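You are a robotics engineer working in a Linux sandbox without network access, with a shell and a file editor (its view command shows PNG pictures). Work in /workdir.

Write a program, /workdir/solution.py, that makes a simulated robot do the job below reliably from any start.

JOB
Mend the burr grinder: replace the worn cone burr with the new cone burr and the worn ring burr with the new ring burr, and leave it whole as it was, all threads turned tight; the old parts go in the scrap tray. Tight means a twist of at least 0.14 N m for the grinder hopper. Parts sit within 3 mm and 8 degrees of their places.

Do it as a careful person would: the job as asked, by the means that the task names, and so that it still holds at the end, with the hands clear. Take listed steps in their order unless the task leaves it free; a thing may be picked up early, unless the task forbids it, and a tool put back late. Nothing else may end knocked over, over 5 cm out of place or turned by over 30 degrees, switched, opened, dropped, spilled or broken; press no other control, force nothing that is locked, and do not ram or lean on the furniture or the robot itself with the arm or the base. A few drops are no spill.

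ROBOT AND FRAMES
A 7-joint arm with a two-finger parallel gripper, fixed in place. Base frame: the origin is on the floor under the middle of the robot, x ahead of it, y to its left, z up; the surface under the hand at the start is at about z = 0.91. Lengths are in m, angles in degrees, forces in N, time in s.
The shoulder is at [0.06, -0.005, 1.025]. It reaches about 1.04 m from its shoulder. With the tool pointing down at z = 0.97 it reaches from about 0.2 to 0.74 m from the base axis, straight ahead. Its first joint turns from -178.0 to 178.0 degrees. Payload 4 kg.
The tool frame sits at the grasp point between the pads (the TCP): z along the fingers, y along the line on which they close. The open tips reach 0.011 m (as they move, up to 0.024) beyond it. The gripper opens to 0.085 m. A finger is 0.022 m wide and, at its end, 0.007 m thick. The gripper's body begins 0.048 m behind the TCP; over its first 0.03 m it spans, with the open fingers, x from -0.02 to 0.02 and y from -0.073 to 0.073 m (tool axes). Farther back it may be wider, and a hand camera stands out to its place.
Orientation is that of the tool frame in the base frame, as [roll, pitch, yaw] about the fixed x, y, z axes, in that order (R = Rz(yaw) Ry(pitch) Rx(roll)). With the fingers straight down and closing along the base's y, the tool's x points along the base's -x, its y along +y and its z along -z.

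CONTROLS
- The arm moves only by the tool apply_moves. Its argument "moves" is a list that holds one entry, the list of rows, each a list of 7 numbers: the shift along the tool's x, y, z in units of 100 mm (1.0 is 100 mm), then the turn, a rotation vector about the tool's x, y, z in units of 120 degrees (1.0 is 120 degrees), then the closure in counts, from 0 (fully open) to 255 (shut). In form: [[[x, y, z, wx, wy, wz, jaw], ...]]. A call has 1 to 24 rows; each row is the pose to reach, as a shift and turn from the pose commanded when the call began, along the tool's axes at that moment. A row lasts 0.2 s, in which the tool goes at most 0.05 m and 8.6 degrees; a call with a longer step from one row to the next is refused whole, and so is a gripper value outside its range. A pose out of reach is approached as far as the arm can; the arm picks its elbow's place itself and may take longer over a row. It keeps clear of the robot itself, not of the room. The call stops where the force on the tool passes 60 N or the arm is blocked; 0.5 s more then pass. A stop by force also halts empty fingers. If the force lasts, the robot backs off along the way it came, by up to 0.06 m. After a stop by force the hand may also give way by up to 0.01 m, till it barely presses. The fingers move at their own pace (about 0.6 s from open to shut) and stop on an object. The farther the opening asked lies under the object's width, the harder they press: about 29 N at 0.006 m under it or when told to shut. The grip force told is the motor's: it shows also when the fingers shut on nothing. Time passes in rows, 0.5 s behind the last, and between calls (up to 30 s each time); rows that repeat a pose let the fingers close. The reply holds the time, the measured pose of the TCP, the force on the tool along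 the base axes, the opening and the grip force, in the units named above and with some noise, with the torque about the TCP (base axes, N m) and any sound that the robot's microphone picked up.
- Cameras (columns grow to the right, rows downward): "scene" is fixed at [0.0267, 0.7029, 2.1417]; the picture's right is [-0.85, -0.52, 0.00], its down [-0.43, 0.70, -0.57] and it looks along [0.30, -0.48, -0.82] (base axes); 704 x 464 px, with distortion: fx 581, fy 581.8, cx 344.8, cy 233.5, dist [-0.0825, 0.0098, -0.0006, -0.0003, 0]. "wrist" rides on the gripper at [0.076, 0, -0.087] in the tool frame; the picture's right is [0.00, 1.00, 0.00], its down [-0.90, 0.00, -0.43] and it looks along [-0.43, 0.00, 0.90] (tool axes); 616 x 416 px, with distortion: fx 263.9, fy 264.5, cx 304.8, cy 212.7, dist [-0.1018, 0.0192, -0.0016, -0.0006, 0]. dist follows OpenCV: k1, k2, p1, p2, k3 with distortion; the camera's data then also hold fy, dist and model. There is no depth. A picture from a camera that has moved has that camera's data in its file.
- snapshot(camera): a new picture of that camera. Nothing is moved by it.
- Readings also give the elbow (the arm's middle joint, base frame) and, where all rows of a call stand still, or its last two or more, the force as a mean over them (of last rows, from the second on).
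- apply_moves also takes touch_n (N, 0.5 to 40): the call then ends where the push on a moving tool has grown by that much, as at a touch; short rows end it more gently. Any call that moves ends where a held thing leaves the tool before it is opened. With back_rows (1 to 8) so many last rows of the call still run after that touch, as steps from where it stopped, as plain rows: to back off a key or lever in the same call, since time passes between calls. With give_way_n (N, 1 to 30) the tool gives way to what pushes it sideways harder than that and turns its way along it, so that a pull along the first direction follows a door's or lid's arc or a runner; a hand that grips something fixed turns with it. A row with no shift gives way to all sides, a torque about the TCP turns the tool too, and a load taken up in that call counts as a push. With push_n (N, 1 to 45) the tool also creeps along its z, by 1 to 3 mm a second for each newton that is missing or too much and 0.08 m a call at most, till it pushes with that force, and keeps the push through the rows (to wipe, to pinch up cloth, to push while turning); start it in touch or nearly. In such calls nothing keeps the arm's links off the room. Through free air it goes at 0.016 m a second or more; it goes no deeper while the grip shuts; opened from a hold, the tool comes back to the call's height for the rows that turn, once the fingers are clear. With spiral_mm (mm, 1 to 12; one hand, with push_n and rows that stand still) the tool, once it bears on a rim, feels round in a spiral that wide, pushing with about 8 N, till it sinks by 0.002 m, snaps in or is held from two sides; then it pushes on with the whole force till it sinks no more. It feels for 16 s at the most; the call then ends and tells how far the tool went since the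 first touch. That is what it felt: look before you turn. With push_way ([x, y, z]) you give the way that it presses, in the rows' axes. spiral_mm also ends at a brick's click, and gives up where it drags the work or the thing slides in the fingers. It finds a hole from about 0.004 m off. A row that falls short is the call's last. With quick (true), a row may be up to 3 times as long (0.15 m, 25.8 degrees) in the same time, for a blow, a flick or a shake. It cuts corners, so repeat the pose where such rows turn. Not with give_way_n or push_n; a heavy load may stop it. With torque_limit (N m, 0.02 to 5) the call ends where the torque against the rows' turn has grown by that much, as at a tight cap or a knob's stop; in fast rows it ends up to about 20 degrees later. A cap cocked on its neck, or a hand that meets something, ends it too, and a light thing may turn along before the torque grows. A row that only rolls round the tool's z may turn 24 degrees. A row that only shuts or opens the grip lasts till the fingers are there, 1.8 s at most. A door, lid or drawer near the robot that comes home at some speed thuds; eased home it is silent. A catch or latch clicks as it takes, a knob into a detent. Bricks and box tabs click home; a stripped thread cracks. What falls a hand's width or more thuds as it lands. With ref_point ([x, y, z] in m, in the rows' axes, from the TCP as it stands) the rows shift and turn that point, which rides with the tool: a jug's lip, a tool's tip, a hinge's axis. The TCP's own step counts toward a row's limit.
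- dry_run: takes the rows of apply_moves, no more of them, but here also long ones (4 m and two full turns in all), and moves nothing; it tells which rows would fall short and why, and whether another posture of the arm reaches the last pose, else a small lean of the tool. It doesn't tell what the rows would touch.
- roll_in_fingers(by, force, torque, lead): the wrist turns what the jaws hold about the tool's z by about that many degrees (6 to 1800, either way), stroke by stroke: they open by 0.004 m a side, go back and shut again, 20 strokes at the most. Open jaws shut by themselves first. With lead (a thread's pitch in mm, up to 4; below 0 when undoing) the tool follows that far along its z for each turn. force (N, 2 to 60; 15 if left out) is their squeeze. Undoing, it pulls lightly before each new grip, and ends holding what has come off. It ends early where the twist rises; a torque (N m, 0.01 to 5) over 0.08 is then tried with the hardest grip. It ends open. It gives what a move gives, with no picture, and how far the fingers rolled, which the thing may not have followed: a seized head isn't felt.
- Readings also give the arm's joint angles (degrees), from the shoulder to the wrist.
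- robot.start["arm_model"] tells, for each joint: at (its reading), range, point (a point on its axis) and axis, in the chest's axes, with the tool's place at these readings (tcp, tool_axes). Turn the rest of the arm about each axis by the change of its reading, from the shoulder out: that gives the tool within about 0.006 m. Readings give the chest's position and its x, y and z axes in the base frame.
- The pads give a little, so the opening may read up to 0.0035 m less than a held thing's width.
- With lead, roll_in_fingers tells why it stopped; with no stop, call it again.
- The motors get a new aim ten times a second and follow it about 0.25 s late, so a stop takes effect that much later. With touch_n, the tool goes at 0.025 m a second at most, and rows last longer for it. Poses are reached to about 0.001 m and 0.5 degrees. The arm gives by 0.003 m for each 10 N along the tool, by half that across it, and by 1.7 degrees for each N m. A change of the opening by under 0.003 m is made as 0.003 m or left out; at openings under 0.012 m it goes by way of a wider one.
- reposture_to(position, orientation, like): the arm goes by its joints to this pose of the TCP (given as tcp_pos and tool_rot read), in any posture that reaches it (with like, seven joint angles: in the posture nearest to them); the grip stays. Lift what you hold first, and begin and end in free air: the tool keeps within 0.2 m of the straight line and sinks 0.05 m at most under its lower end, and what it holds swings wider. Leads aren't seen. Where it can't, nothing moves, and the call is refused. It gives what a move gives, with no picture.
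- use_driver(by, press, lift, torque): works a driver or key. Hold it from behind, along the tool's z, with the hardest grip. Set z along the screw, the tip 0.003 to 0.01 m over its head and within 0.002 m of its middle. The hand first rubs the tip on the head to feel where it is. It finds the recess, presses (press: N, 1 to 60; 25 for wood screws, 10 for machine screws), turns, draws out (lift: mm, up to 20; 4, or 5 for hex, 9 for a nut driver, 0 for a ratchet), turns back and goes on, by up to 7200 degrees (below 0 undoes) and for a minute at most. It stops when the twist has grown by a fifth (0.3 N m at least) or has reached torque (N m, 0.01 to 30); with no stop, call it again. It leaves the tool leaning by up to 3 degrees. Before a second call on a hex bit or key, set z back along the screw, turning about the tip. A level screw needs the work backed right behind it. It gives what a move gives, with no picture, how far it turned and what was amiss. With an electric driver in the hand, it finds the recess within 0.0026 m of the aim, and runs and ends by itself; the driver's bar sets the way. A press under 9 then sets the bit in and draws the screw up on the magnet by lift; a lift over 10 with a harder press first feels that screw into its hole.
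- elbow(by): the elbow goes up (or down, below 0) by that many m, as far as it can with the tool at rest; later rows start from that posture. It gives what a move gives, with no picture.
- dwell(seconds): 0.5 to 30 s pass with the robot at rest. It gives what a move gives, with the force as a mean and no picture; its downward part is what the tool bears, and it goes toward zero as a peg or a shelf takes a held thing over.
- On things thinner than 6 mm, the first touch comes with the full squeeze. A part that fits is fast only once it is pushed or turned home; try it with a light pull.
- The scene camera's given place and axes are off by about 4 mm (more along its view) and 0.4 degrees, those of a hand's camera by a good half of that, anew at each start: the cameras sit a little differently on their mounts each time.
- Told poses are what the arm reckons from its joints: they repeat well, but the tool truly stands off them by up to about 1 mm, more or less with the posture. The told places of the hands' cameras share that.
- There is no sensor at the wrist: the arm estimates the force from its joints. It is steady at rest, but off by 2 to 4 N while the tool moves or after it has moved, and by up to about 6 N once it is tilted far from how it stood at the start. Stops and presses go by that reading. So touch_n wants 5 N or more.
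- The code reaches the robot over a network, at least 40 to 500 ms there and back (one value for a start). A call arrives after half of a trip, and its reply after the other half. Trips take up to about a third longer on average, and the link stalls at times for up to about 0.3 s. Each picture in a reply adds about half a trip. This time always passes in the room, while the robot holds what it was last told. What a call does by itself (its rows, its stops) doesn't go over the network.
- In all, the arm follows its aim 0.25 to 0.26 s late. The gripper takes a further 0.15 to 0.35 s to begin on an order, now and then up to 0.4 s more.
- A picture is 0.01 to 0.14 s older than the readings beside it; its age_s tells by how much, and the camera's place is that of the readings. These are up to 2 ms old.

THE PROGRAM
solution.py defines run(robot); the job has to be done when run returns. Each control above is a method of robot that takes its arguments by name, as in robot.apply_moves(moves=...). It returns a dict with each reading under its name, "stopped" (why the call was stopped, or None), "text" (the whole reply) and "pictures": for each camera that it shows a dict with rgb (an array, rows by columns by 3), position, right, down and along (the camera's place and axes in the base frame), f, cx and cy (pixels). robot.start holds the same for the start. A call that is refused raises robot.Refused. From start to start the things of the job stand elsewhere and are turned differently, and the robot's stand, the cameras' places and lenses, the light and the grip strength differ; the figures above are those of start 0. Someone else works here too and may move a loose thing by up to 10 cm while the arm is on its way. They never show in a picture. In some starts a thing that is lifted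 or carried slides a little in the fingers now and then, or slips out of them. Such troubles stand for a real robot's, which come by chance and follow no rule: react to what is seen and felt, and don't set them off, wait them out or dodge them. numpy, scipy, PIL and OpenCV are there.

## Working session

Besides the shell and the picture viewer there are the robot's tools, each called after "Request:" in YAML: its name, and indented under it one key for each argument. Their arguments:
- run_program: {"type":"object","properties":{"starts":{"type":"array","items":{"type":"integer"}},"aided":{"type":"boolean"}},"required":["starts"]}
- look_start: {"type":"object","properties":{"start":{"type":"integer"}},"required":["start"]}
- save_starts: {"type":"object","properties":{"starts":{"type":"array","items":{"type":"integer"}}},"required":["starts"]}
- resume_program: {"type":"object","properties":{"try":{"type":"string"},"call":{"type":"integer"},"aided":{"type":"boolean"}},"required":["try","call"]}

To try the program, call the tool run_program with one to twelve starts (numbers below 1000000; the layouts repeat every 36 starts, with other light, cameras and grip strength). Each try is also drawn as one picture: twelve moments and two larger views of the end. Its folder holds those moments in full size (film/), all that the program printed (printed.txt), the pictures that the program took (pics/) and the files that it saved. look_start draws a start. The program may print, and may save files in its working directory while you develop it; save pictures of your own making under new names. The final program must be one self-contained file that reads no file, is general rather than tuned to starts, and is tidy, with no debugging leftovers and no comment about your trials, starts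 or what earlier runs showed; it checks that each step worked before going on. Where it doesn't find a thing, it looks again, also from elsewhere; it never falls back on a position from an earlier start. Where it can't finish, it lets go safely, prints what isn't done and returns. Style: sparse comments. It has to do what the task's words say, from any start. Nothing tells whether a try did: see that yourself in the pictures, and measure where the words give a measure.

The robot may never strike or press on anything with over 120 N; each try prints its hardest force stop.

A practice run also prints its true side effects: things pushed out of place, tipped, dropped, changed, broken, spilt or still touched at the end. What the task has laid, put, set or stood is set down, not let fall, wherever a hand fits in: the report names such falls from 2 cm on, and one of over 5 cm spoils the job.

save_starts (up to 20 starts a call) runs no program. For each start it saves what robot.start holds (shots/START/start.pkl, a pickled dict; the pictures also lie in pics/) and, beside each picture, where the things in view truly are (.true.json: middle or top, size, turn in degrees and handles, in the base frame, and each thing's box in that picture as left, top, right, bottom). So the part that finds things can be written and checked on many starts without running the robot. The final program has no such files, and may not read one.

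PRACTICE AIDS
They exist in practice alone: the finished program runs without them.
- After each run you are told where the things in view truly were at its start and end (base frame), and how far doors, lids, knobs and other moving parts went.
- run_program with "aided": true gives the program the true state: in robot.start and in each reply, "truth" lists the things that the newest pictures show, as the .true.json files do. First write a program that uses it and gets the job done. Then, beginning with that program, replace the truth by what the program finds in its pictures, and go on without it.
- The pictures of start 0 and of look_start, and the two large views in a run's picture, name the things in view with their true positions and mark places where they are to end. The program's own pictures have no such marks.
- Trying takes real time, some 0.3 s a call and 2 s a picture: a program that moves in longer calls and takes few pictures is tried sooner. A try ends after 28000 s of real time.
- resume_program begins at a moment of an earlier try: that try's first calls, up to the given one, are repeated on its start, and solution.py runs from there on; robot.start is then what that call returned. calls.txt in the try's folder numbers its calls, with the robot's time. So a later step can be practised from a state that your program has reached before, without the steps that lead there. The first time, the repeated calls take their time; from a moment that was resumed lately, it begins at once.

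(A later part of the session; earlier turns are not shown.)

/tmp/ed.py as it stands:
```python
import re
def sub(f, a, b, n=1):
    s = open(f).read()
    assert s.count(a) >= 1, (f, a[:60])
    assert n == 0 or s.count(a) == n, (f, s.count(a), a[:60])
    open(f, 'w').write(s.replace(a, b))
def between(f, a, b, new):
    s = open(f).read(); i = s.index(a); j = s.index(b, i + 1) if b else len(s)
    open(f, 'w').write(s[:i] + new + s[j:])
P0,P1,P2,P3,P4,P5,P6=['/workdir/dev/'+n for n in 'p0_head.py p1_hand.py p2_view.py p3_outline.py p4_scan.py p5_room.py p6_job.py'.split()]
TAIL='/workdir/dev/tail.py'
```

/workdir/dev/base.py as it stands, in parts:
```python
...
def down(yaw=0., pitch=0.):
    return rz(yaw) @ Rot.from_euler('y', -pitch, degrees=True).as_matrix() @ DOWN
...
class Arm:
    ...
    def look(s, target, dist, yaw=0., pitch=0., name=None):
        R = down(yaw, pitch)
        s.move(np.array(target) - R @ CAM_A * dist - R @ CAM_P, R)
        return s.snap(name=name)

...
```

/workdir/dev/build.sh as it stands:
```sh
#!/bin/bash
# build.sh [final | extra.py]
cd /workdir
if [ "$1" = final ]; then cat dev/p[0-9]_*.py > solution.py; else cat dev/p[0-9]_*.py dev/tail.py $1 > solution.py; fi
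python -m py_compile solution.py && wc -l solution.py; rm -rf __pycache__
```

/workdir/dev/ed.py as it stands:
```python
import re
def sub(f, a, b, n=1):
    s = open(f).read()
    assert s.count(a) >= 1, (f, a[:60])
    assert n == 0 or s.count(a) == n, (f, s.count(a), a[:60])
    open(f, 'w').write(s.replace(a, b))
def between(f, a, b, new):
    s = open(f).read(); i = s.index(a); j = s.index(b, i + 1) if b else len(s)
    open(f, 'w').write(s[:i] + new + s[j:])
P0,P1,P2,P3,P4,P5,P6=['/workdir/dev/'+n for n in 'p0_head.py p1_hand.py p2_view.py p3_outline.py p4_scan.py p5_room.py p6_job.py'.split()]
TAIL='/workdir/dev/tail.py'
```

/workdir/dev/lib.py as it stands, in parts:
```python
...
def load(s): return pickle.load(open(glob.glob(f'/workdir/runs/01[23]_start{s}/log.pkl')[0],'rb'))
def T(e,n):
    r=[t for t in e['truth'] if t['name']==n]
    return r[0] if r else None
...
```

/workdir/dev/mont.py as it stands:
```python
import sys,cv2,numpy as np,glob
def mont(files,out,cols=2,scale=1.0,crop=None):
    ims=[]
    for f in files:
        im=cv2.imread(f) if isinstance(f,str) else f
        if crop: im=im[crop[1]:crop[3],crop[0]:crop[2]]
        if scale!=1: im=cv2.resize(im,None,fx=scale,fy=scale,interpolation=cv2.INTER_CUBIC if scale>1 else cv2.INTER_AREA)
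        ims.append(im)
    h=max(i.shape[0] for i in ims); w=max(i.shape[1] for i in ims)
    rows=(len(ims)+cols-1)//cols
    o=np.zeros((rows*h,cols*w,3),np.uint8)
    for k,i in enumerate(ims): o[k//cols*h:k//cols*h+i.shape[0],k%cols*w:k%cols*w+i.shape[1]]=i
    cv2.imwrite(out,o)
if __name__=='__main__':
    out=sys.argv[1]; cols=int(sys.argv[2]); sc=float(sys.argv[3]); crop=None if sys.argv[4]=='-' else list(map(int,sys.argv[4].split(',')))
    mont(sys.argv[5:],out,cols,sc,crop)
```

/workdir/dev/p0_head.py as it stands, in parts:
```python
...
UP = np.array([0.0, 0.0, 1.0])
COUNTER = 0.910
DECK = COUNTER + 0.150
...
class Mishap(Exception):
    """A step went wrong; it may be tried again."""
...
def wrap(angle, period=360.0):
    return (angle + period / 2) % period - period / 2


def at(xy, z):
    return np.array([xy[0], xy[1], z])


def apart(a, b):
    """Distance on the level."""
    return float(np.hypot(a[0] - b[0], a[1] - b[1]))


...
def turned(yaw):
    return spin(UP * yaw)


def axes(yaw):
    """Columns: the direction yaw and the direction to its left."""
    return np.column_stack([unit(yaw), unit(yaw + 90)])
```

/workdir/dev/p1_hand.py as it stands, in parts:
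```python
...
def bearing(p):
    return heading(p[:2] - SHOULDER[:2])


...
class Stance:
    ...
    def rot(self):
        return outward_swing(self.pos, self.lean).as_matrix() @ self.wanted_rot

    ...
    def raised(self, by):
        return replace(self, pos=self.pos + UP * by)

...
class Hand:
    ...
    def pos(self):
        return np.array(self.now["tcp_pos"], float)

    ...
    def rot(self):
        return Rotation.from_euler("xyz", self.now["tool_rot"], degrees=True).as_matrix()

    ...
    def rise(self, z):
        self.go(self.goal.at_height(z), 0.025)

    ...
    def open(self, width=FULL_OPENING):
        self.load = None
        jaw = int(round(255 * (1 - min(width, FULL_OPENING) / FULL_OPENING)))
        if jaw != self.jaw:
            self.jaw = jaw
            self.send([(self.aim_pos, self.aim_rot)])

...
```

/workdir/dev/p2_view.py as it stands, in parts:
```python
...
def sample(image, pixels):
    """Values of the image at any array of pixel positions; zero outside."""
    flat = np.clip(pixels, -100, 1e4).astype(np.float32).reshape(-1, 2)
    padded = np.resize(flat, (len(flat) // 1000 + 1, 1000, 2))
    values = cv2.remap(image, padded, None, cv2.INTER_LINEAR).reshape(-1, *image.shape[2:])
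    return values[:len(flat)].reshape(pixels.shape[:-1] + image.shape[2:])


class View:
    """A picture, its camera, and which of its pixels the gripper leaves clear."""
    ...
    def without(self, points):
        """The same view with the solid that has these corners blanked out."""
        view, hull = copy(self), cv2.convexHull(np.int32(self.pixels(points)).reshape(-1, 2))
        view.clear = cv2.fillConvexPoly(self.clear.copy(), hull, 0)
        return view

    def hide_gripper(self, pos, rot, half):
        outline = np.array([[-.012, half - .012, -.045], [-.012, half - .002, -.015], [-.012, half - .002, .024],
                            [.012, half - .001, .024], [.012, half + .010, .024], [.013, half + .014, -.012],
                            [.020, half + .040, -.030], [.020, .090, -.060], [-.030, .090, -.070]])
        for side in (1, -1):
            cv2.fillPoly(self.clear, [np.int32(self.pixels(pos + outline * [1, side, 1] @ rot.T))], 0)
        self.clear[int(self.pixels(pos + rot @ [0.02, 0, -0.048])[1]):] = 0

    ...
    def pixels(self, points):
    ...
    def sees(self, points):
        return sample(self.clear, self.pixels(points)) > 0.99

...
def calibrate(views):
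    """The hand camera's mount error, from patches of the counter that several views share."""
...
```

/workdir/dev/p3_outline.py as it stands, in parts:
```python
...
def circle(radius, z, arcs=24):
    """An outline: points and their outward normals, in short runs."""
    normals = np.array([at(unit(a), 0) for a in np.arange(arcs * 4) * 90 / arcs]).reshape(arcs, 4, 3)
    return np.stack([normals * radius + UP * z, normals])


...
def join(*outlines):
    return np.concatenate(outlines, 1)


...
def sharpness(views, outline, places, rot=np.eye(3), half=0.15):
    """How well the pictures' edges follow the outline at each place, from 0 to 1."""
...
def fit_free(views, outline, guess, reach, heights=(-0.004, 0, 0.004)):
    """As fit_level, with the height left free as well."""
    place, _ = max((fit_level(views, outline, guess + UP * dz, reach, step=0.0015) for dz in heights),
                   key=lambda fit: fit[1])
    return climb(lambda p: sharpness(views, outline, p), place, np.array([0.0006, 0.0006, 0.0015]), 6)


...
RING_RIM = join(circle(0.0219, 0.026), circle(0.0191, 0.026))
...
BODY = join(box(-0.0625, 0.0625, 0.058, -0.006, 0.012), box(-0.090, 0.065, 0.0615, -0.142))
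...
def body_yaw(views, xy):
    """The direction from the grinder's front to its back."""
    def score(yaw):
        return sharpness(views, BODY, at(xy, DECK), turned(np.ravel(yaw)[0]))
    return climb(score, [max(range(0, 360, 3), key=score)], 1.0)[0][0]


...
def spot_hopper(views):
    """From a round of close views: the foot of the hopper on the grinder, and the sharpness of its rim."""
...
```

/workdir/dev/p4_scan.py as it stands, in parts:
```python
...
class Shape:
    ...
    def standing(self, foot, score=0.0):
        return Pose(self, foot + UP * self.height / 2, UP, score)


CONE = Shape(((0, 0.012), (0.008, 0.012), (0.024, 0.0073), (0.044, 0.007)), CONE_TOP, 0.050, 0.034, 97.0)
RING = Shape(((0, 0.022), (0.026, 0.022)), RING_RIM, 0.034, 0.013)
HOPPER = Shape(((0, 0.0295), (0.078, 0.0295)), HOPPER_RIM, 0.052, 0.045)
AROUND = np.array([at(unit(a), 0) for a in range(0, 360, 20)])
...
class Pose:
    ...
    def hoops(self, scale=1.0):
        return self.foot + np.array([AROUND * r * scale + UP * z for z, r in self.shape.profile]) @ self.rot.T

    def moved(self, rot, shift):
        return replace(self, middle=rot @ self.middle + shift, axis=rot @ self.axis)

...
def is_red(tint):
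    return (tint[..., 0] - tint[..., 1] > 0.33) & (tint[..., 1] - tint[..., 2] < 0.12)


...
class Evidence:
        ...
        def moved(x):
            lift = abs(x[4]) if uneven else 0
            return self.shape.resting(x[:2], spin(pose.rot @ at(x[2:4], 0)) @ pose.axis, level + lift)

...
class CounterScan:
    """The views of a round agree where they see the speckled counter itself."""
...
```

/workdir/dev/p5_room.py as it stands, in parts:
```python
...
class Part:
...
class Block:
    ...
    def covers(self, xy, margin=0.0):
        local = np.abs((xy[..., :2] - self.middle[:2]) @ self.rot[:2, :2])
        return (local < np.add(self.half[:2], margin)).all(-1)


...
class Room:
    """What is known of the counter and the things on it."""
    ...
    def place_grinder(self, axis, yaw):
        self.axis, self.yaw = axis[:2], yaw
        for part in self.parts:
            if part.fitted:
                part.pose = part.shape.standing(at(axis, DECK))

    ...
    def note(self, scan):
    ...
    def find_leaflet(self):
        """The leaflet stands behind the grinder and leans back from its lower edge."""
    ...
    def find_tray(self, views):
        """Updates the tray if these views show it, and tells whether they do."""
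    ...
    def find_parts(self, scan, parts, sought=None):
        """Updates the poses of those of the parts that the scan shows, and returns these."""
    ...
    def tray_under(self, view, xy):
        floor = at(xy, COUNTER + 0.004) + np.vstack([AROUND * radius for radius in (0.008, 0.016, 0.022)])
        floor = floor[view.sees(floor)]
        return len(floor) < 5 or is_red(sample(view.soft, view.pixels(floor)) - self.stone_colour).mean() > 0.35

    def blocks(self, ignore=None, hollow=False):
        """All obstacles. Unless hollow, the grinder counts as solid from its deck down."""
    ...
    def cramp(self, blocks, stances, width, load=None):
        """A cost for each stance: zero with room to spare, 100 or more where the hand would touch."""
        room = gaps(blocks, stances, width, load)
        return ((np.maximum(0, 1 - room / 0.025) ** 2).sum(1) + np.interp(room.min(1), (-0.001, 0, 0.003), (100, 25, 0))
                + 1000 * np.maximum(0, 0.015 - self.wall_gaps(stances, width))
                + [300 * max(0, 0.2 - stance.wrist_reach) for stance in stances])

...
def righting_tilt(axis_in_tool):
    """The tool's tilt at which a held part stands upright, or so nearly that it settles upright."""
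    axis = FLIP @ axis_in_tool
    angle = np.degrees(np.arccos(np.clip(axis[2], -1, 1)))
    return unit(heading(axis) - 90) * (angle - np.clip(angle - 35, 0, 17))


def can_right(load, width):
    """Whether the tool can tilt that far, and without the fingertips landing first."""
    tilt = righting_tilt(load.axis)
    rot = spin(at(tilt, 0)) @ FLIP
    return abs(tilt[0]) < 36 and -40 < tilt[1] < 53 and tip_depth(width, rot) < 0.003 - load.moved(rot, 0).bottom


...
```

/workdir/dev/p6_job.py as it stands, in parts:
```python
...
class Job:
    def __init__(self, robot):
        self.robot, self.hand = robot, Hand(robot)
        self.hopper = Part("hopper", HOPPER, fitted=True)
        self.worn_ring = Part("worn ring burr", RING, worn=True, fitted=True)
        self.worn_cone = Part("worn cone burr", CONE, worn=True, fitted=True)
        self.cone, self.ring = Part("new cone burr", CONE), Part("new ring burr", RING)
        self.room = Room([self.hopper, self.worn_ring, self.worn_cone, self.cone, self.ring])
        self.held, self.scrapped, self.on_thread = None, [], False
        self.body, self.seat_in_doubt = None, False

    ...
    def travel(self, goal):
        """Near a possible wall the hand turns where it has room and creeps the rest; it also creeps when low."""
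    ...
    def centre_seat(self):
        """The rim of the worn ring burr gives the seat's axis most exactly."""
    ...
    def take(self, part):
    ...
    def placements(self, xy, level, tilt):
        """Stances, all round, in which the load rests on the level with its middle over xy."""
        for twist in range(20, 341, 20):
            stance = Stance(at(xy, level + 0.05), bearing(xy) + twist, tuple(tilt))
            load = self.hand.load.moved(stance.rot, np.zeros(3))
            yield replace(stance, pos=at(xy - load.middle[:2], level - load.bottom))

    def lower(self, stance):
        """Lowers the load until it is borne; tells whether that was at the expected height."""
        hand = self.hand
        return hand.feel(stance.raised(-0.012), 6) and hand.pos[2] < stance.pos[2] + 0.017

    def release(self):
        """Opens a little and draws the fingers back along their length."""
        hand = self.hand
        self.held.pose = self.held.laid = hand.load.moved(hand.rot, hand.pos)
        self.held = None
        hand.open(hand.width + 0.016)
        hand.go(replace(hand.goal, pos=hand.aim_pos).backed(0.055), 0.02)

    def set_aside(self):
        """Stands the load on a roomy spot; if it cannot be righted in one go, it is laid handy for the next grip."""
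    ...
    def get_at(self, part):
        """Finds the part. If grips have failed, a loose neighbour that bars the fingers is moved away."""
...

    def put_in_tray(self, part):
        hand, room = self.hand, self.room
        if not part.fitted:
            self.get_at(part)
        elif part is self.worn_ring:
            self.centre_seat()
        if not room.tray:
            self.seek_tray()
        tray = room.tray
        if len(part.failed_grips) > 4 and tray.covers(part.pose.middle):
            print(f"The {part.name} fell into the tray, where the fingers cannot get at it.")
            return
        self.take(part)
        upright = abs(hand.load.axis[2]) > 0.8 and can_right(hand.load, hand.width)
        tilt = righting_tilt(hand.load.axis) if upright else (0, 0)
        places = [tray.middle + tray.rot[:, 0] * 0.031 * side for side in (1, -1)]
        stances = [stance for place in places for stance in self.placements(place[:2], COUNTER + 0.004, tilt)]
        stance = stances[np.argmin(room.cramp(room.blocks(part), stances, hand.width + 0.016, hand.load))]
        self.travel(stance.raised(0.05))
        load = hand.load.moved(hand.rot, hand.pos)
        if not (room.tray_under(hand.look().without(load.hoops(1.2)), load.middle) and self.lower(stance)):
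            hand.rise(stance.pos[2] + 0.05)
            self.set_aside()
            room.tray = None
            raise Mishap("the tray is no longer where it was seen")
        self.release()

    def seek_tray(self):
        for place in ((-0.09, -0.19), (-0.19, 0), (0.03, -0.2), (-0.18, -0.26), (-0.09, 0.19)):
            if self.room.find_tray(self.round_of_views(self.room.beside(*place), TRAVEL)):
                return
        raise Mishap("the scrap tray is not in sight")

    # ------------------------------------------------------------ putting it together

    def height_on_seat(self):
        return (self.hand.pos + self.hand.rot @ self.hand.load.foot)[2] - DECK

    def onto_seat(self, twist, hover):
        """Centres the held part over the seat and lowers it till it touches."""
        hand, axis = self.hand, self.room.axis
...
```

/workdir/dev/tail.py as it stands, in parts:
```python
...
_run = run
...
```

```bash
cd /workdir && export OMP_NUM_THREADS=1 OPENBLAS_NUM_THREADS=1 && cat > /tmp/t7.py <<'E'
exec(open('/workdir/dev/lib.py').read())
def pics(run):
    d='/workdir/runs/'+run
    calls=[int(l.split()[0]) for l in open(d+'/calls.txt') if 'snapshot' in l]
    files=sorted([f for f in glob.glob(d+'/pics/*.png') if '/000_' not in f],key=lambda f:int(f.split('/')[-1].split('_')[0]))
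    return dict(zip(calls,files))
def pview(f,width):
    p=json.load(open(f[:-4]+'.json')); p['rgb']=cv2.imread(f)[:,:,::-1]; v=View(p)
    C=np.array([[0,1,0],[-0.9026,0,-0.4305],[-0.4305,0,0.9026]]); v.tool=v.rot.T@C; v.tcp=v.pos-v.tool@[0.076,0,-0.087]
    v.hide_gripper(v.tcp,v.tool,width/2); return v
if __name__=='__main__':
    F=pics('049_start116'); ims=[]
    vs=[pview(F[k],0.085) for k in (24,26,28,30)]; calibrate(vs); room=Room([]); room.place_grinder(at((0.354,-0.283),DECK),-45.0); room.note(CounterScan(vs,room))
    for k in (73,88,171,203):
        shape=RING if k==73 else CONE
        v=pview(F[k],shape.width); load=shape.standing(v.tcp-UP*shape.grip_height); w=v.without(load.hoops(1.2))
        im=v.rgb[:,:,::-1].astype(np.uint8).copy(); im=cv2.resize(im,None,fx=2,fy=2,interpolation=cv2.INTER_CUBIC)
        floor=at(load.middle,COUNTER+0.004)+np.vstack([AROUND*r for r in (0.008,0.016,0.022)]); floor=floor[w.sees(floor)]
        t=sample(w.soft,w.pixels(floor))-room.stone_colour
        for p,r in zip(w.pixels(floor),is_red(t)): cv2.circle(im,tuple(np.int32(p*2)),1,(0,255,0) if r else (255,0,0),-1)
        print(k,v.tcp*1000,len(floor),is_red(t).mean(),'r-g',np.percentile(t[:,0]-t[:,1],[10,50,90]),'g-b',np.percentile(t[:,1]-t[:,2],[10,50,90]))
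        ims.append(im[150:600,308:924])
    cv2.imwrite('/workdir/v/t116.png',np.vstack([np.hstack(ims[:2]),np.hstack(ims[2:])]))
E
python /tmp/t7.py
```

```text
73 [ 124.15 -353.47  997.25] 19 1.0 r-g [0.55 0.63 0.7 ] g-b [-0.11 -0.06  0.01]
88 [ 124.05 -354.21 1013.1 ] 41 0.34146341463414637 r-g [0.15 0.23 0.48] g-b [-0.17 -0.01  0.11]
171 [ 122.58 -350.92 1012.77] 41 0.14634146341463414 r-g [0.16 0.22 0.6 ] g-b [-0.18 -0.02  0.07]
203 [ 122.98 -350.39 1012.24] 41 0.24390243902439024 r-g [0.18 0.22 0.58] g-b [-0.19 -0.05  0.07]
```

View /workdir/v/t116.png

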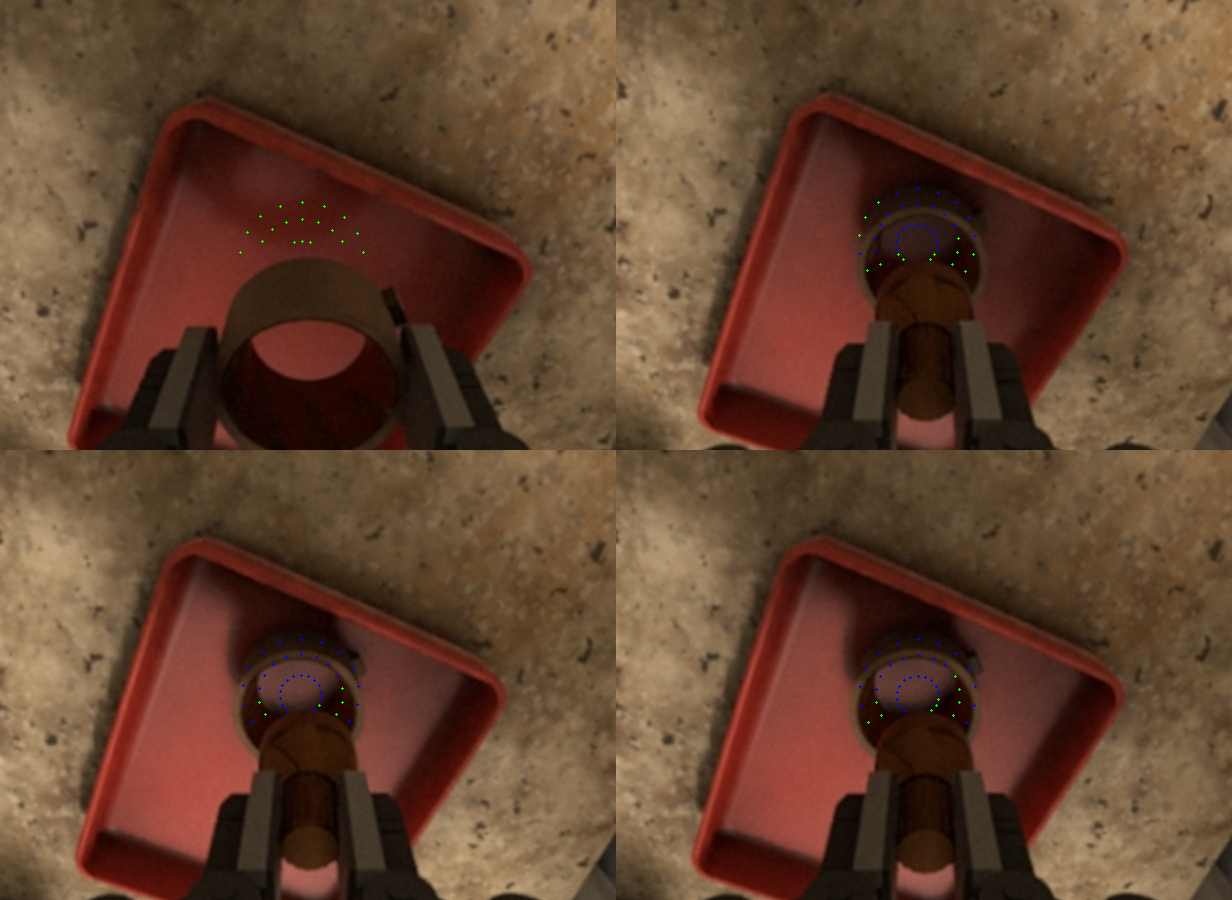

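```bash
cd /workdir && export OMP_NUM_THREADS=1 OPENBLAS_NUM_THREADS=1 && sed '/^if __name__/,$d' /tmp/t7.py > dev/unaided.py && cat > /tmp/t8.py <<'E'
exec(open('/workdir/dev/unaided.py').read())
F=pics('049_start116')
parts=[Part("hopper", HOPPER, fitted=True),Part("worn ring burr", RING, worn=True, fitted=True),Part("worn cone burr", CONE, worn=True, fitted=True),Part("new cone burr", CONE), Part("new ring burr", RING)]
room=Room(parts); room.place_grinder(at((0.354,-0.283),DECK),-45.0)
def rnd(k):
    ks=[c for c in F if c<=k][-4:]; vs=[pview(F[c],0.085) for c in ks]; calibrate(vs); return vs
room.note(CounterScan(rnd(13),room))
for k in (22,30):
    vs=rnd(k); scan=CounterScan(vs,room); room.note(scan); room.find_leaflet(); print(k,'tray',room.find_tray(vs),room.tray and room.tray.middle*1000)
    for p in room.find_parts(scan,parts[3:]):
        print('  ',p.name,p.pose.middle*1000,'tilt %.0f score %.2f'%(p.pose.tilt,p.pose.score))
    if k==22: V=vs
ims=[v.rgb[:,:,::-1].astype(np.uint8).copy() for v in V]
for v,im in zip(V,ims):
    for p in parts[3:]:
        if p.pose:
            for q in v.pixels(p.pose.hoops().reshape(-1,3))[::2]: cv2.circle(im,tuple(np.int32(q)),0,(0,255,0),-1)
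cv2.imwrite('/workdir/v/t116b.png',np.vstack([np.hstack(ims[:2]),np.hstack(ims[2:])]))
b=room.leaflet; print('leaflet',(( b.middle - b.rot @ [0.08, 0, 0.15])[:2]-room.axis)@axes(room.yaw),b.half)
E
python /tmp/t8.py
```

```text
22 tray False None
   new ring burr [ 330.57 -475.69  923.  ] tilt 0 score 1.58
   new cone burr [ 633.29 -203.11  932.  ] tilt 0 score 0.95
30 tray True [ 149.1  -335.47  912.  ]
leaflet [0.09 0.01] (0.08, np.float64(0.2580000000000001), 0.15)
```

View /workdir/v/t116b.png

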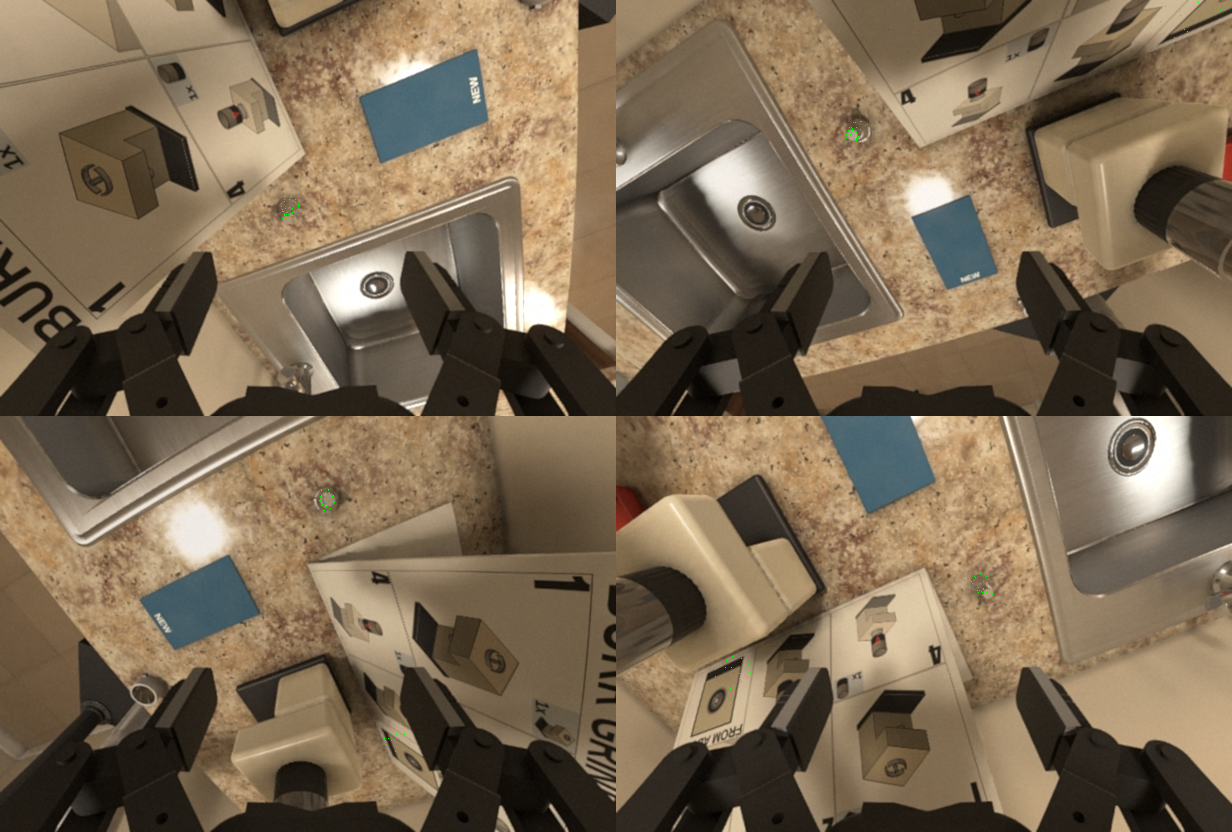

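```bash
cd /workdir && export OMP_NUM_THREADS=1 OPENBLAS_NUM_THREADS=1 && nproc && cat > /tmp/t9.py <<'E'
exec(open('/workdir/dev/unaided.py').read())
import os
from multiprocessing import Pool
def one(d):
    run=os.path.basename(d); F=pics(run)
    ks=[c for c in F if 'wrist' in F[c]][:4]
    if len(ks)<4: return
    vs=[pview(F[c],0.085) for c in ks]; calibrate(vs); foot,sharp=spot_hopper(vs)
    ys=np.arange(0,360,1.0); S=np.array([sharpness(vs,BODY,at(foot,DECK),turned(y)) for y in ys])
    true=45*round(bearing(foot)/45)
    best=[S[np.abs(wrap(ys-true-q))<20].max() for q in (0,90,180,270)]
    pickle.dump((vs,foot,true),open(f'/tmp/yaw_{run}.pkl','wb'))
    return '%s sharp %.2f bearing-true %4.0f got %6.1f  '%(run,sharp,bearing(foot)-true,wrap(body_yaw(vs,foot)-true))+' '.join('%.3f'%b for b in best)+'  margin %.3f'%(best[0]-max(best[1:]))
cv2.setNumThreads(1)
with Pool(2) as p:
    for r in p.map(one,[d for d in sorted(glob.glob('/workdir/runs/04[589]*'))],1): print(r)
E
python /tmp/t9.py
```

```text
1
045_start300 sharp 0.75 bearing-true   -6 got   -0.3  0.463 0.343 0.430 0.353  margin 0.034
045_start301 sharp 0.77 bearing-true   -0 got    0.2  0.467 0.344 0.419 0.342  margin 0.047
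045_start302 sharp 0.76 bearing-true   14 got   -0.8  0.456 0.330 0.422 0.339  margin 0.034
045_start303 sharp 0.75 bearing-true   -1 got    1.2  0.509 0.350 0.448 0.346  margin 0.061
045_start304 sharp 0.78 bearing-true   14 got   -0.0  0.480 0.308 0.424 0.344  margin 0.057
045_start305 sharp 0.74 bearing-true   -0 got   -0.1  0.501 0.332 0.420 0.327  margin 0.081
045_start306 sharp 0.78 bearing-true    7 got    0.2  0.507 0.321 0.427 0.324  margin 0.080
045_start307 sharp 0.75 bearing-true    0 got   -0.4  0.527 0.342 0.484 0.340  margin 0.043
045_start308 sharp 0.76 bearing-true   11 got   -0.2  0.489 0.332 0.433 0.324  margin 0.055
045_start309 sharp 0.71 bearing-true   -7 got    1.0  0.473 0.329 0.424 0.346  margin 0.049
045_start310 sharp 0.73 bearing-true   14 got   -0.5  0.454 0.316 0.410 0.317  margin 0.044
045_start311 sharp 0.74 bearing-true   -7 got   -0.4  0.462 0.317 0.395 0.310  margin 0.066
048_start312 sharp 0.78 bearing-true   13 got   -0.6  0.454 0.331 0.428 0.337  margin 0.026
048_start313 sharp 0.74 bearing-true    7 got    0.8  0.475 0.340 0.432 0.351  margin 0.043
048_start314 sharp 0.76 bearing-true    6 got   -0.1  0.506 0.334 0.446 0.335  margin 0.060
048_start315 sharp 0.76 bearing-true   14 got   -0.6  0.455 0.329 0.409 0.320  margin 0.046
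048_start316 sharp 0.78 bearing-true   -0 got   -0.1  0.533 0.327 0.481 0.341  margin 0.052
048_start317 sharp 0.76 bearing-true   14 got   -0.8  0.494 0.334 0.454 0.337  margin 0.040
048_start318 sharp 0.78 bearing-true    7 got    0.1  0.498 0.345 0.480 0.347  margin 0.018
048_start319 sharp 0.78 bearing-true    7 got   -1.1  0.484 0.323 0.438 0.317  margin 0.046
048_start320 sharp 0.79 bearing-true    7 got   -0.6  0.500 0.320 0.433 0.325  margin 0.067
048_start321 sharp 0.74 bearing-true    0 got    0.7  0.533 0.335 0.484 0.323  margin 0.049
048_start322 sharp 0.75 bearing-true   -6 got   -0.2  0.485 0.321 0.445 0.327  margin 0.040
048_start323 sharp 0.73 bearing-true   -5 got    0.3  0.495 0.345 0.438 0.352  margin 0.057
049_start112 sharp 0.77 bearing-true    7 got   -0.3  0.465 0.319 0.409 0.322  margin 0.056
049_start113 sharp 0.76 bearing-true    5 got   -1.1  0.497 0.334 0.415 0.341  margin 0.081
049_start114 sharp 0.80 bearing-true   16 got   -0.2  0.466 0.332 0.402 0.345  margin 0.064
049_start115 sharp 0.78 bearing-true   14 got   -0.9  0.444 0.356 0.422 0.350  margin 0.022
049_start116 sharp 0.75 bearing-true    1 got -179.8  0.505 0.315 0.509 0.322  margin -0.004
049_start117 sharp 0.78 bearing-true  -13 got   -0.5  0.464 0.344 0.419 0.345  margin 0.045
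049_start118 sharp 0.77 bearing-true   12 got   -0.8  0.484 0.353 0.467 0.327  margin 0.018
049_start119 sharp 0.75 bearing-true   -5 got   -0.1  0.507 0.343 0.436 0.336  margin 0.072
049_start120 sharp 0.77 bearing-true   -6 got    0.2  0.472 0.352 0.421 0.350  margin 0.051
049_start121 sharp 0.75 bearing-true   -0 got    0.4  0.518 0.320 0.456 0.332  margin 0.062
049_start122 sharp 0.74 bearing-true   14 got    1.0  0.430 0.316 0.380 0.293  margin 0.050
049_start123 sharp 0.74 bearing-true   -1 got   -0.9  0.514 0.311 0.439 0.301  margin 0.074
```

```bash
cd /workdir && export OMP_NUM_THREADS=1 OPENBLAS_NUM_THREADS=1 && cat > /tmp/t10.py <<'E'
exec(open('/tmp/ed.py').read())
sub(P3,'''"""The direction from the grinder's front to its back."""''','''"""The direction from the grinder's front to its back, which is the end farther from the robot."""''')
sub(P3,'max(range(0, 360, 3), key=score)','max(bearing(xy) + np.arange(-90, 90, 3), key=score)')
E
python /tmp/t10.py && cat > /tmp/t11.py <<'E'
exec(open('/workdir/dev/unaided.py').read())
import os
fr=fit_rectangle; SC=[]
def fit_rectangle(*a):
    r=fr(*a); SC.append(r[0]); return r
def one(d):
    run=os.path.basename(d); F={k:f for k,f in pics(run).items() if 'wrist' in f}; K=list(F)
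    def rnd(i):
        vs=[pview(F[c],0.085) for c in K[i:i+4]]; calibrate(vs); return vs
    Z=[pview(F[k],0.085).tcp for k in K[:34]]
    vs,foot,true=pickle.load(open(f'/tmp/yaw_{run}.pkl','rb'))
    parts=[Part("hopper", HOPPER, fitted=True),Part("new cone burr", CONE), Part("new ring burr", RING)]
    room=Room(parts); room.place_grinder(foot,body_yaw(vs,foot)); room.note(CounterScan(vs,room))
    o='%s yaw %4.1f'%(run.replace('start',''),wrap(room.yaw-true))
    i=next(i for i,z in enumerate(Z) if z[2]<1.19 or apart(z,foot)>0.1)
    for j in (i,i+4):
        vs=rnd(j); scan=CounterScan(vs,room); room.note(scan); room.find_leaflet(); lf=SC[-1]; room.find_tray(vs)
        if j==i: o+=' tray %.2f'%SC[-1]
    b=room.leaflet; e=((b.middle-b.rot@[0.08,0,0.15])[:2]-room.axis)@axes(room.yaw); o+=' leaflet %.2f %3.0f'%(lf,e[0]*1000)
    s=[i for i,z in enumerate(Z) if abs(z[2]-1.128)<0.003]
    if s: o+=' seat %.2f'%fit_free(rnd(s[0]),RING_RIM,at(room.axis,DECK),0.012)[1]
    for k,z in zip(K,Z):
        if room.tray and room.tray.covers(z) and z[2]<1.02:
            shape=RING if z[2]<1.005 else CONE; v=pview(F[k],shape.width); load=shape.standing(v.tcp-UP*shape.grip_height); w=v.without(load.hoops(1.2))
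            floor=at(load.middle,COUNTER+0.004)+np.vstack([AROUND*r for r in (0.008,0.016,0.022)]); floor=floor[w.sees(floor)]
            t=sample(w.soft,w.pixels(floor))-room.stone_colour
            o+=' under %.2f (%.2f %.2f)'%(is_red(t).mean(),np.median(t[:,0]-t[:,1]),np.median(t[:,1]-t[:,2]))
    return o
for d in sorted(glob.glob('/workdir/runs/04[589]*')): print(one(d),flush=True)
E
python /tmp/t11.py > /tmp/t11.out 2>&1; cat /tmp/t11.out
```

```text
045_300 yaw -0.3 tray 0.95 leaflet 0.53 113 seat 0.80 under 0.95 (0.56 -0.08) under 1.00 (0.69 -0.07)
045_301 yaw  0.2 tray 0.94 leaflet 0.39  98 seat 0.81 under 1.00 (0.79 -0.02) under 0.98 (0.65 -0.07)
045_302 yaw -0.7 tray 0.94 leaflet 0.57 126 seat 0.84 under 1.00 (0.66 -0.05) under 0.98 (0.57 -0.10)
045_303 yaw  1.2 tray 0.93 leaflet 0.53  94 seat 0.79 under 1.00 (0.71 -0.06) under 1.00 (0.79 -0.02)
045_304 yaw -0.1 tray 0.92 leaflet 0.42  87 seat 0.81 under 1.00 (0.62 -0.10) under 1.00 (0.47 -0.13)
045_305 yaw -0.1 tray 0.96 leaflet 0.54 129 seat 0.80 under 1.00 (0.62 -0.07) under 1.00 (0.50 -0.11)
045_306 yaw  0.3 tray 0.94 leaflet 0.46 113 seat 0.81 under 1.00 (0.54 -0.09) under 0.98 (0.69 -0.06)
045_307 yaw -0.4 tray 0.95 leaflet 0.40  88 seat 0.81 under 1.00 (0.60 -0.06) under 1.00 (0.69 -0.06)
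045_308 yaw -0.3 tray 0.94 leaflet 0.59 111 seat 0.83 under 1.00 (0.66 -0.07) under 1.00 (0.60 -0.10)
045_309 yaw -0.8 tray 0.96 leaflet 0.34 132 seat 0.78 under 1.00 (0.71 -0.06) under 1.00 (0.51 -0.09)
045_310 yaw -0.5 tray 0.96 leaflet 0.42  96 seat 0.81 under 1.00 (0.51 -0.10) under 1.00 (0.71 -0.06)
045_311 yaw -0.4 tray 0.94 leaflet 0.51 102 seat 0.78 under 1.00 (0.75 -0.04) under 1.00 (0.54 -0.09)
048_312 yaw -0.6 tray 0.96 leaflet 0.51 109 seat 0.85 under 1.00 (0.52 -0.09) under 0.95 (0.44 -0.12)
048_313 yaw -1.4 tray 0.96 leaflet 0.44 102 seat 0.82 under 1.00 (0.62 -0.08) under 1.00 (0.69 -0.06)
048_314 yaw -0.1 tray 0.95 leaflet 0.53 120 seat 0.82 under 1.00 (0.60 -0.08) under 1.00 (0.59 -0.10)
048_315 yaw -0.7 tray 0.95 leaflet 0.45 111 seat 0.82 under 1.00 (0.74 -0.05) under 1.00 (0.41 -0.13)
048_316 yaw -0.1 tray 0.96 leaflet 0.50 110 seat 0.83 under 1.00 (0.52 -0.10) under 1.00 (0.42 -0.12)
048_317 yaw -0.8 tray 0.96 leaflet 0.40  89 seat 0.81 under 1.00 (0.64 -0.06) under 1.00 (0.54 -0.11)
048_318 yaw  0.1 tray 0.95 leaflet 0.55 117 seat 0.82 under 1.00 (0.52 -0.10) under 1.00 (0.41 -0.12)
048_319 yaw -0.2 tray 0.91 leaflet 0.49 113 seat 0.84 under 1.00 (0.52 -0.10) under 1.00 (0.69 -0.06)
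048_320 yaw -0.6 tray 0.91 leaflet 0.51 103 seat 0.80 under 1.00 (0.71 -0.07) under 1.00 (0.48 -0.12)
048_321 yaw  0.7 tray 0.93 leaflet 0.56 129 seat 0.81 under 1.00 (0.71 -0.06) under 1.00 (0.39 -0.13)
048_322 yaw -0.2 tray 0.92 leaflet 0.53 115 seat 0.64 under 1.00 (0.72 -0.04) under 1.00 (0.64 -0.08)
048_323 yaw  0.4 tray 0.95 leaflet 0.47  97 seat 0.80 under 1.00 (0.69 -0.00) under 1.00 (0.47 -0.11)
049_112 yaw -0.3 tray 0.95 leaflet 0.48 112 seat 0.80 under 1.00 (0.71 -0.06) under 0.95 (0.78 -0.02)
049_113 yaw -1.1 tray 0.96 leaflet 0.46 113 seat 0.81 under 1.00 (0.67 -0.06) under 1.00 (0.59 -0.10)
049_114 yaw -0.2 tray 0.89 leaflet 0.50 111 seat 0.82 under 1.00 (0.69 -0.07) under 1.00 (0.60 -0.10)
049_115 yaw -3.6 tray 0.94 leaflet 0.44  84 seat 0.83 under 1.00 (0.73 -0.06) under 1.00 (0.49 -0.11)
049_116 yaw  0.1 tray 0.07 leaflet 0.51  89 under 1.00 (0.63 -0.06) under 0.34 (0.23 -0.01)
049_117 yaw -0.5 tray 0.95 leaflet 0.48  91 seat 0.81 under 1.00 (0.70 -0.06) under 1.00 (0.49 -0.10)
049_118 yaw -0.8 tray 0.93 leaflet 0.54 121 seat 0.83 under 1.00 (0.67 -0.08) under 1.00 (0.63 -0.09)
049_119 yaw -0.1 tray 0.94 leaflet 0.44 107 seat 0.81 under 1.00 (0.69 0.01) under 1.00 (0.50 -0.11)
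049_120 yaw  0.3 tray 0.96 leaflet 0.55 117 seat 0.84 under 1.00 (0.56 -0.09) under 1.00 (0.46 -0.12)
049_121 yaw  0.2 tray 0.95 leaflet 0.40 101 seat 0.81 under 1.00 (0.78 -0.02) under 1.00 (0.65 -0.08)
049_122 yaw  1.0 tray 0.89 leaflet 0.55 132 seat 0.80 under 1.00 (0.66 -0.07) under 1.00 (0.57 -0.10)
049_123 yaw -0.9 tray 0.93 leaflet 0.52  97 seat 0.78 under 1.00 (0.72 -0.05) under 1.00 (0.80 -0.01)
```

```bash
cd /workdir && cat > /tmp/t12.py <<'E'
exec(open('/tmp/ed.py').read())
s=open(P6).read()
a=s.index("    def put_in_tray(self, part):"); b=s.index("    def seek_tray(self")
s=s[:a]+'''    def put_in_tray(self, part):
        hand, room = self.hand, self.room
        if not part.fitted:
            self.get_at(part)
        elif part is self.worn_ring:
            self.centre_seat()
        if not room.tray:
            self.seek_tray()
        if len(part.failed_grips) > 4 and room.tray.covers(part.pose.middle):
            print(f"The {part.name} fell into the tray, where the fingers cannot get at it.")
            return
        self.take(part)
        stance = self.place_in_tray()
        self.travel(stance.raised(0.05))
        if not (self.over_tray() and self.lower(stance)):
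            self.tray_misses.append(stance.pos)
            hand.rise(stance.pos[2] + 0.05)
            self.set_aside()
            room.tray = None
            raise Mishap("the tray is no longer where it was seen")
        self.release()

    def place_in_tray(self):
        """The roomiest stance that sets the load down in one half of the tray."""
        hand, room, tray = self.hand, self.room, self.room.tray
        upright = abs(hand.load.axis[2]) > 0.8 and can_right(hand.load, hand.width)
        tilt = righting_tilt(hand.load.axis) if upright else (0, 0)
        places = [tray.middle + tray.rot[:, 0] * 0.031 * side for side in (1, -1)]
        stances = [stance for place in places for stance in self.placements(place[:2], COUNTER + 0.004, tilt)]
        costs = room.cramp(room.blocks(self.held), stances, hand.width + 0.016, hand.load)
        costs += [60 * sum(apart(stance.pos, miss) < 0.02 for miss in self.tray_misses) for stance in stances]
        return stances[np.argmin(costs)]

    def over_tray(self):
        """One look down. Sheen can hide the tray's colour, so where it was missed and found again, touch decides."""
        hand = self.hand
        if any(apart(hand.pos, miss) < 0.008 for miss in self.tray_misses):
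            return True
        load = hand.load.moved(hand.rot, hand.pos)
        return self.room.tray_under(hand.look().without(load.hoops(1.2)), load.middle)

'''+s[b:]
open(P6,'w').write(s)
sub(P6,"self.body, self.seat_in_doubt = None, False","self.body, self.seat_in_doubt, self.tray_misses = None, False, []")
E
python /tmp/t12.py && awk 'length>120' dev/p?_*.py | wc -l && cat > /tmp/x4.py <<'E'
# practice only: on every third start the look into the tray never succeeds
def experiment(robot):
    if int(robot.start['pictures']['scene']['rgb'].sum()) % 3 == 0:
        Room.tray_under = lambda *a: False
        print('BLIND TRAY')
    _run(robot)
E
dev/build.sh /tmp/x4.py; grep -h "MOVED scrap" runs/0[234]*/trace.txt | cut -c14-120 | sed 's/  */ /g' | head -12
```

```text
0
2015 solution.py
 !! MOVED scrap tray [0.414, -0.077, 0.924] -110.0 -> [0.413, -0.082, 0.924] -112.0
 !! MOVED scrap tray [0.392, -0.118, 0.924] -85.0 -> [0.391, -0.113, 0.924] -85.0
 !! MOVED scrap tray [0.391, -0.113, 0.924] -85.0 -> [0.393, -0.113, 0.924] -85.0
 !! MOVED scrap tray [0.523, -0.169, 0.924] -84.0 -> [0.509, -0.174, 0.924] -80.0
 !! MOVED scrap tray [0.509, -0.174, 0.924] -80.0 -> [0.509, -0.176, 0.924] -80.0
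 !! MOVED scrap tray [0.502, -0.289, 0.924] -114.0 -> [0.497, -0.306, 0.924] -112.0
 !! MOVED scrap tray [0.4, -0.127, 0.924] -70.0 -> [0.4, -0.129, 0.924] -69.0
 !! MOVED scrap tray [0.472, -0.245, 0.924] -81.0 -> [0.475, -0.256, 0.924] -77.0
 !! MOVED scrap tray [0.356, -0.089, 0.924] -62.0 -> [0.347, -0.096, 0.924] -58.0
 !! MOVED scrap tray [0.347, -0.096, 0.924] -58.0 -> [0.349, -0.103, 0.924] -60.0
 !! MOVED scrap tray [0.349, -0.103, 0.924] -60.0 -> [0.349, -0.103, 0.979] -60.0
 !! MOVED scrap tray [0.349, -0.103, 0.979] -60.0 -> [0.379, -0.072, 0.978] 16.0
```

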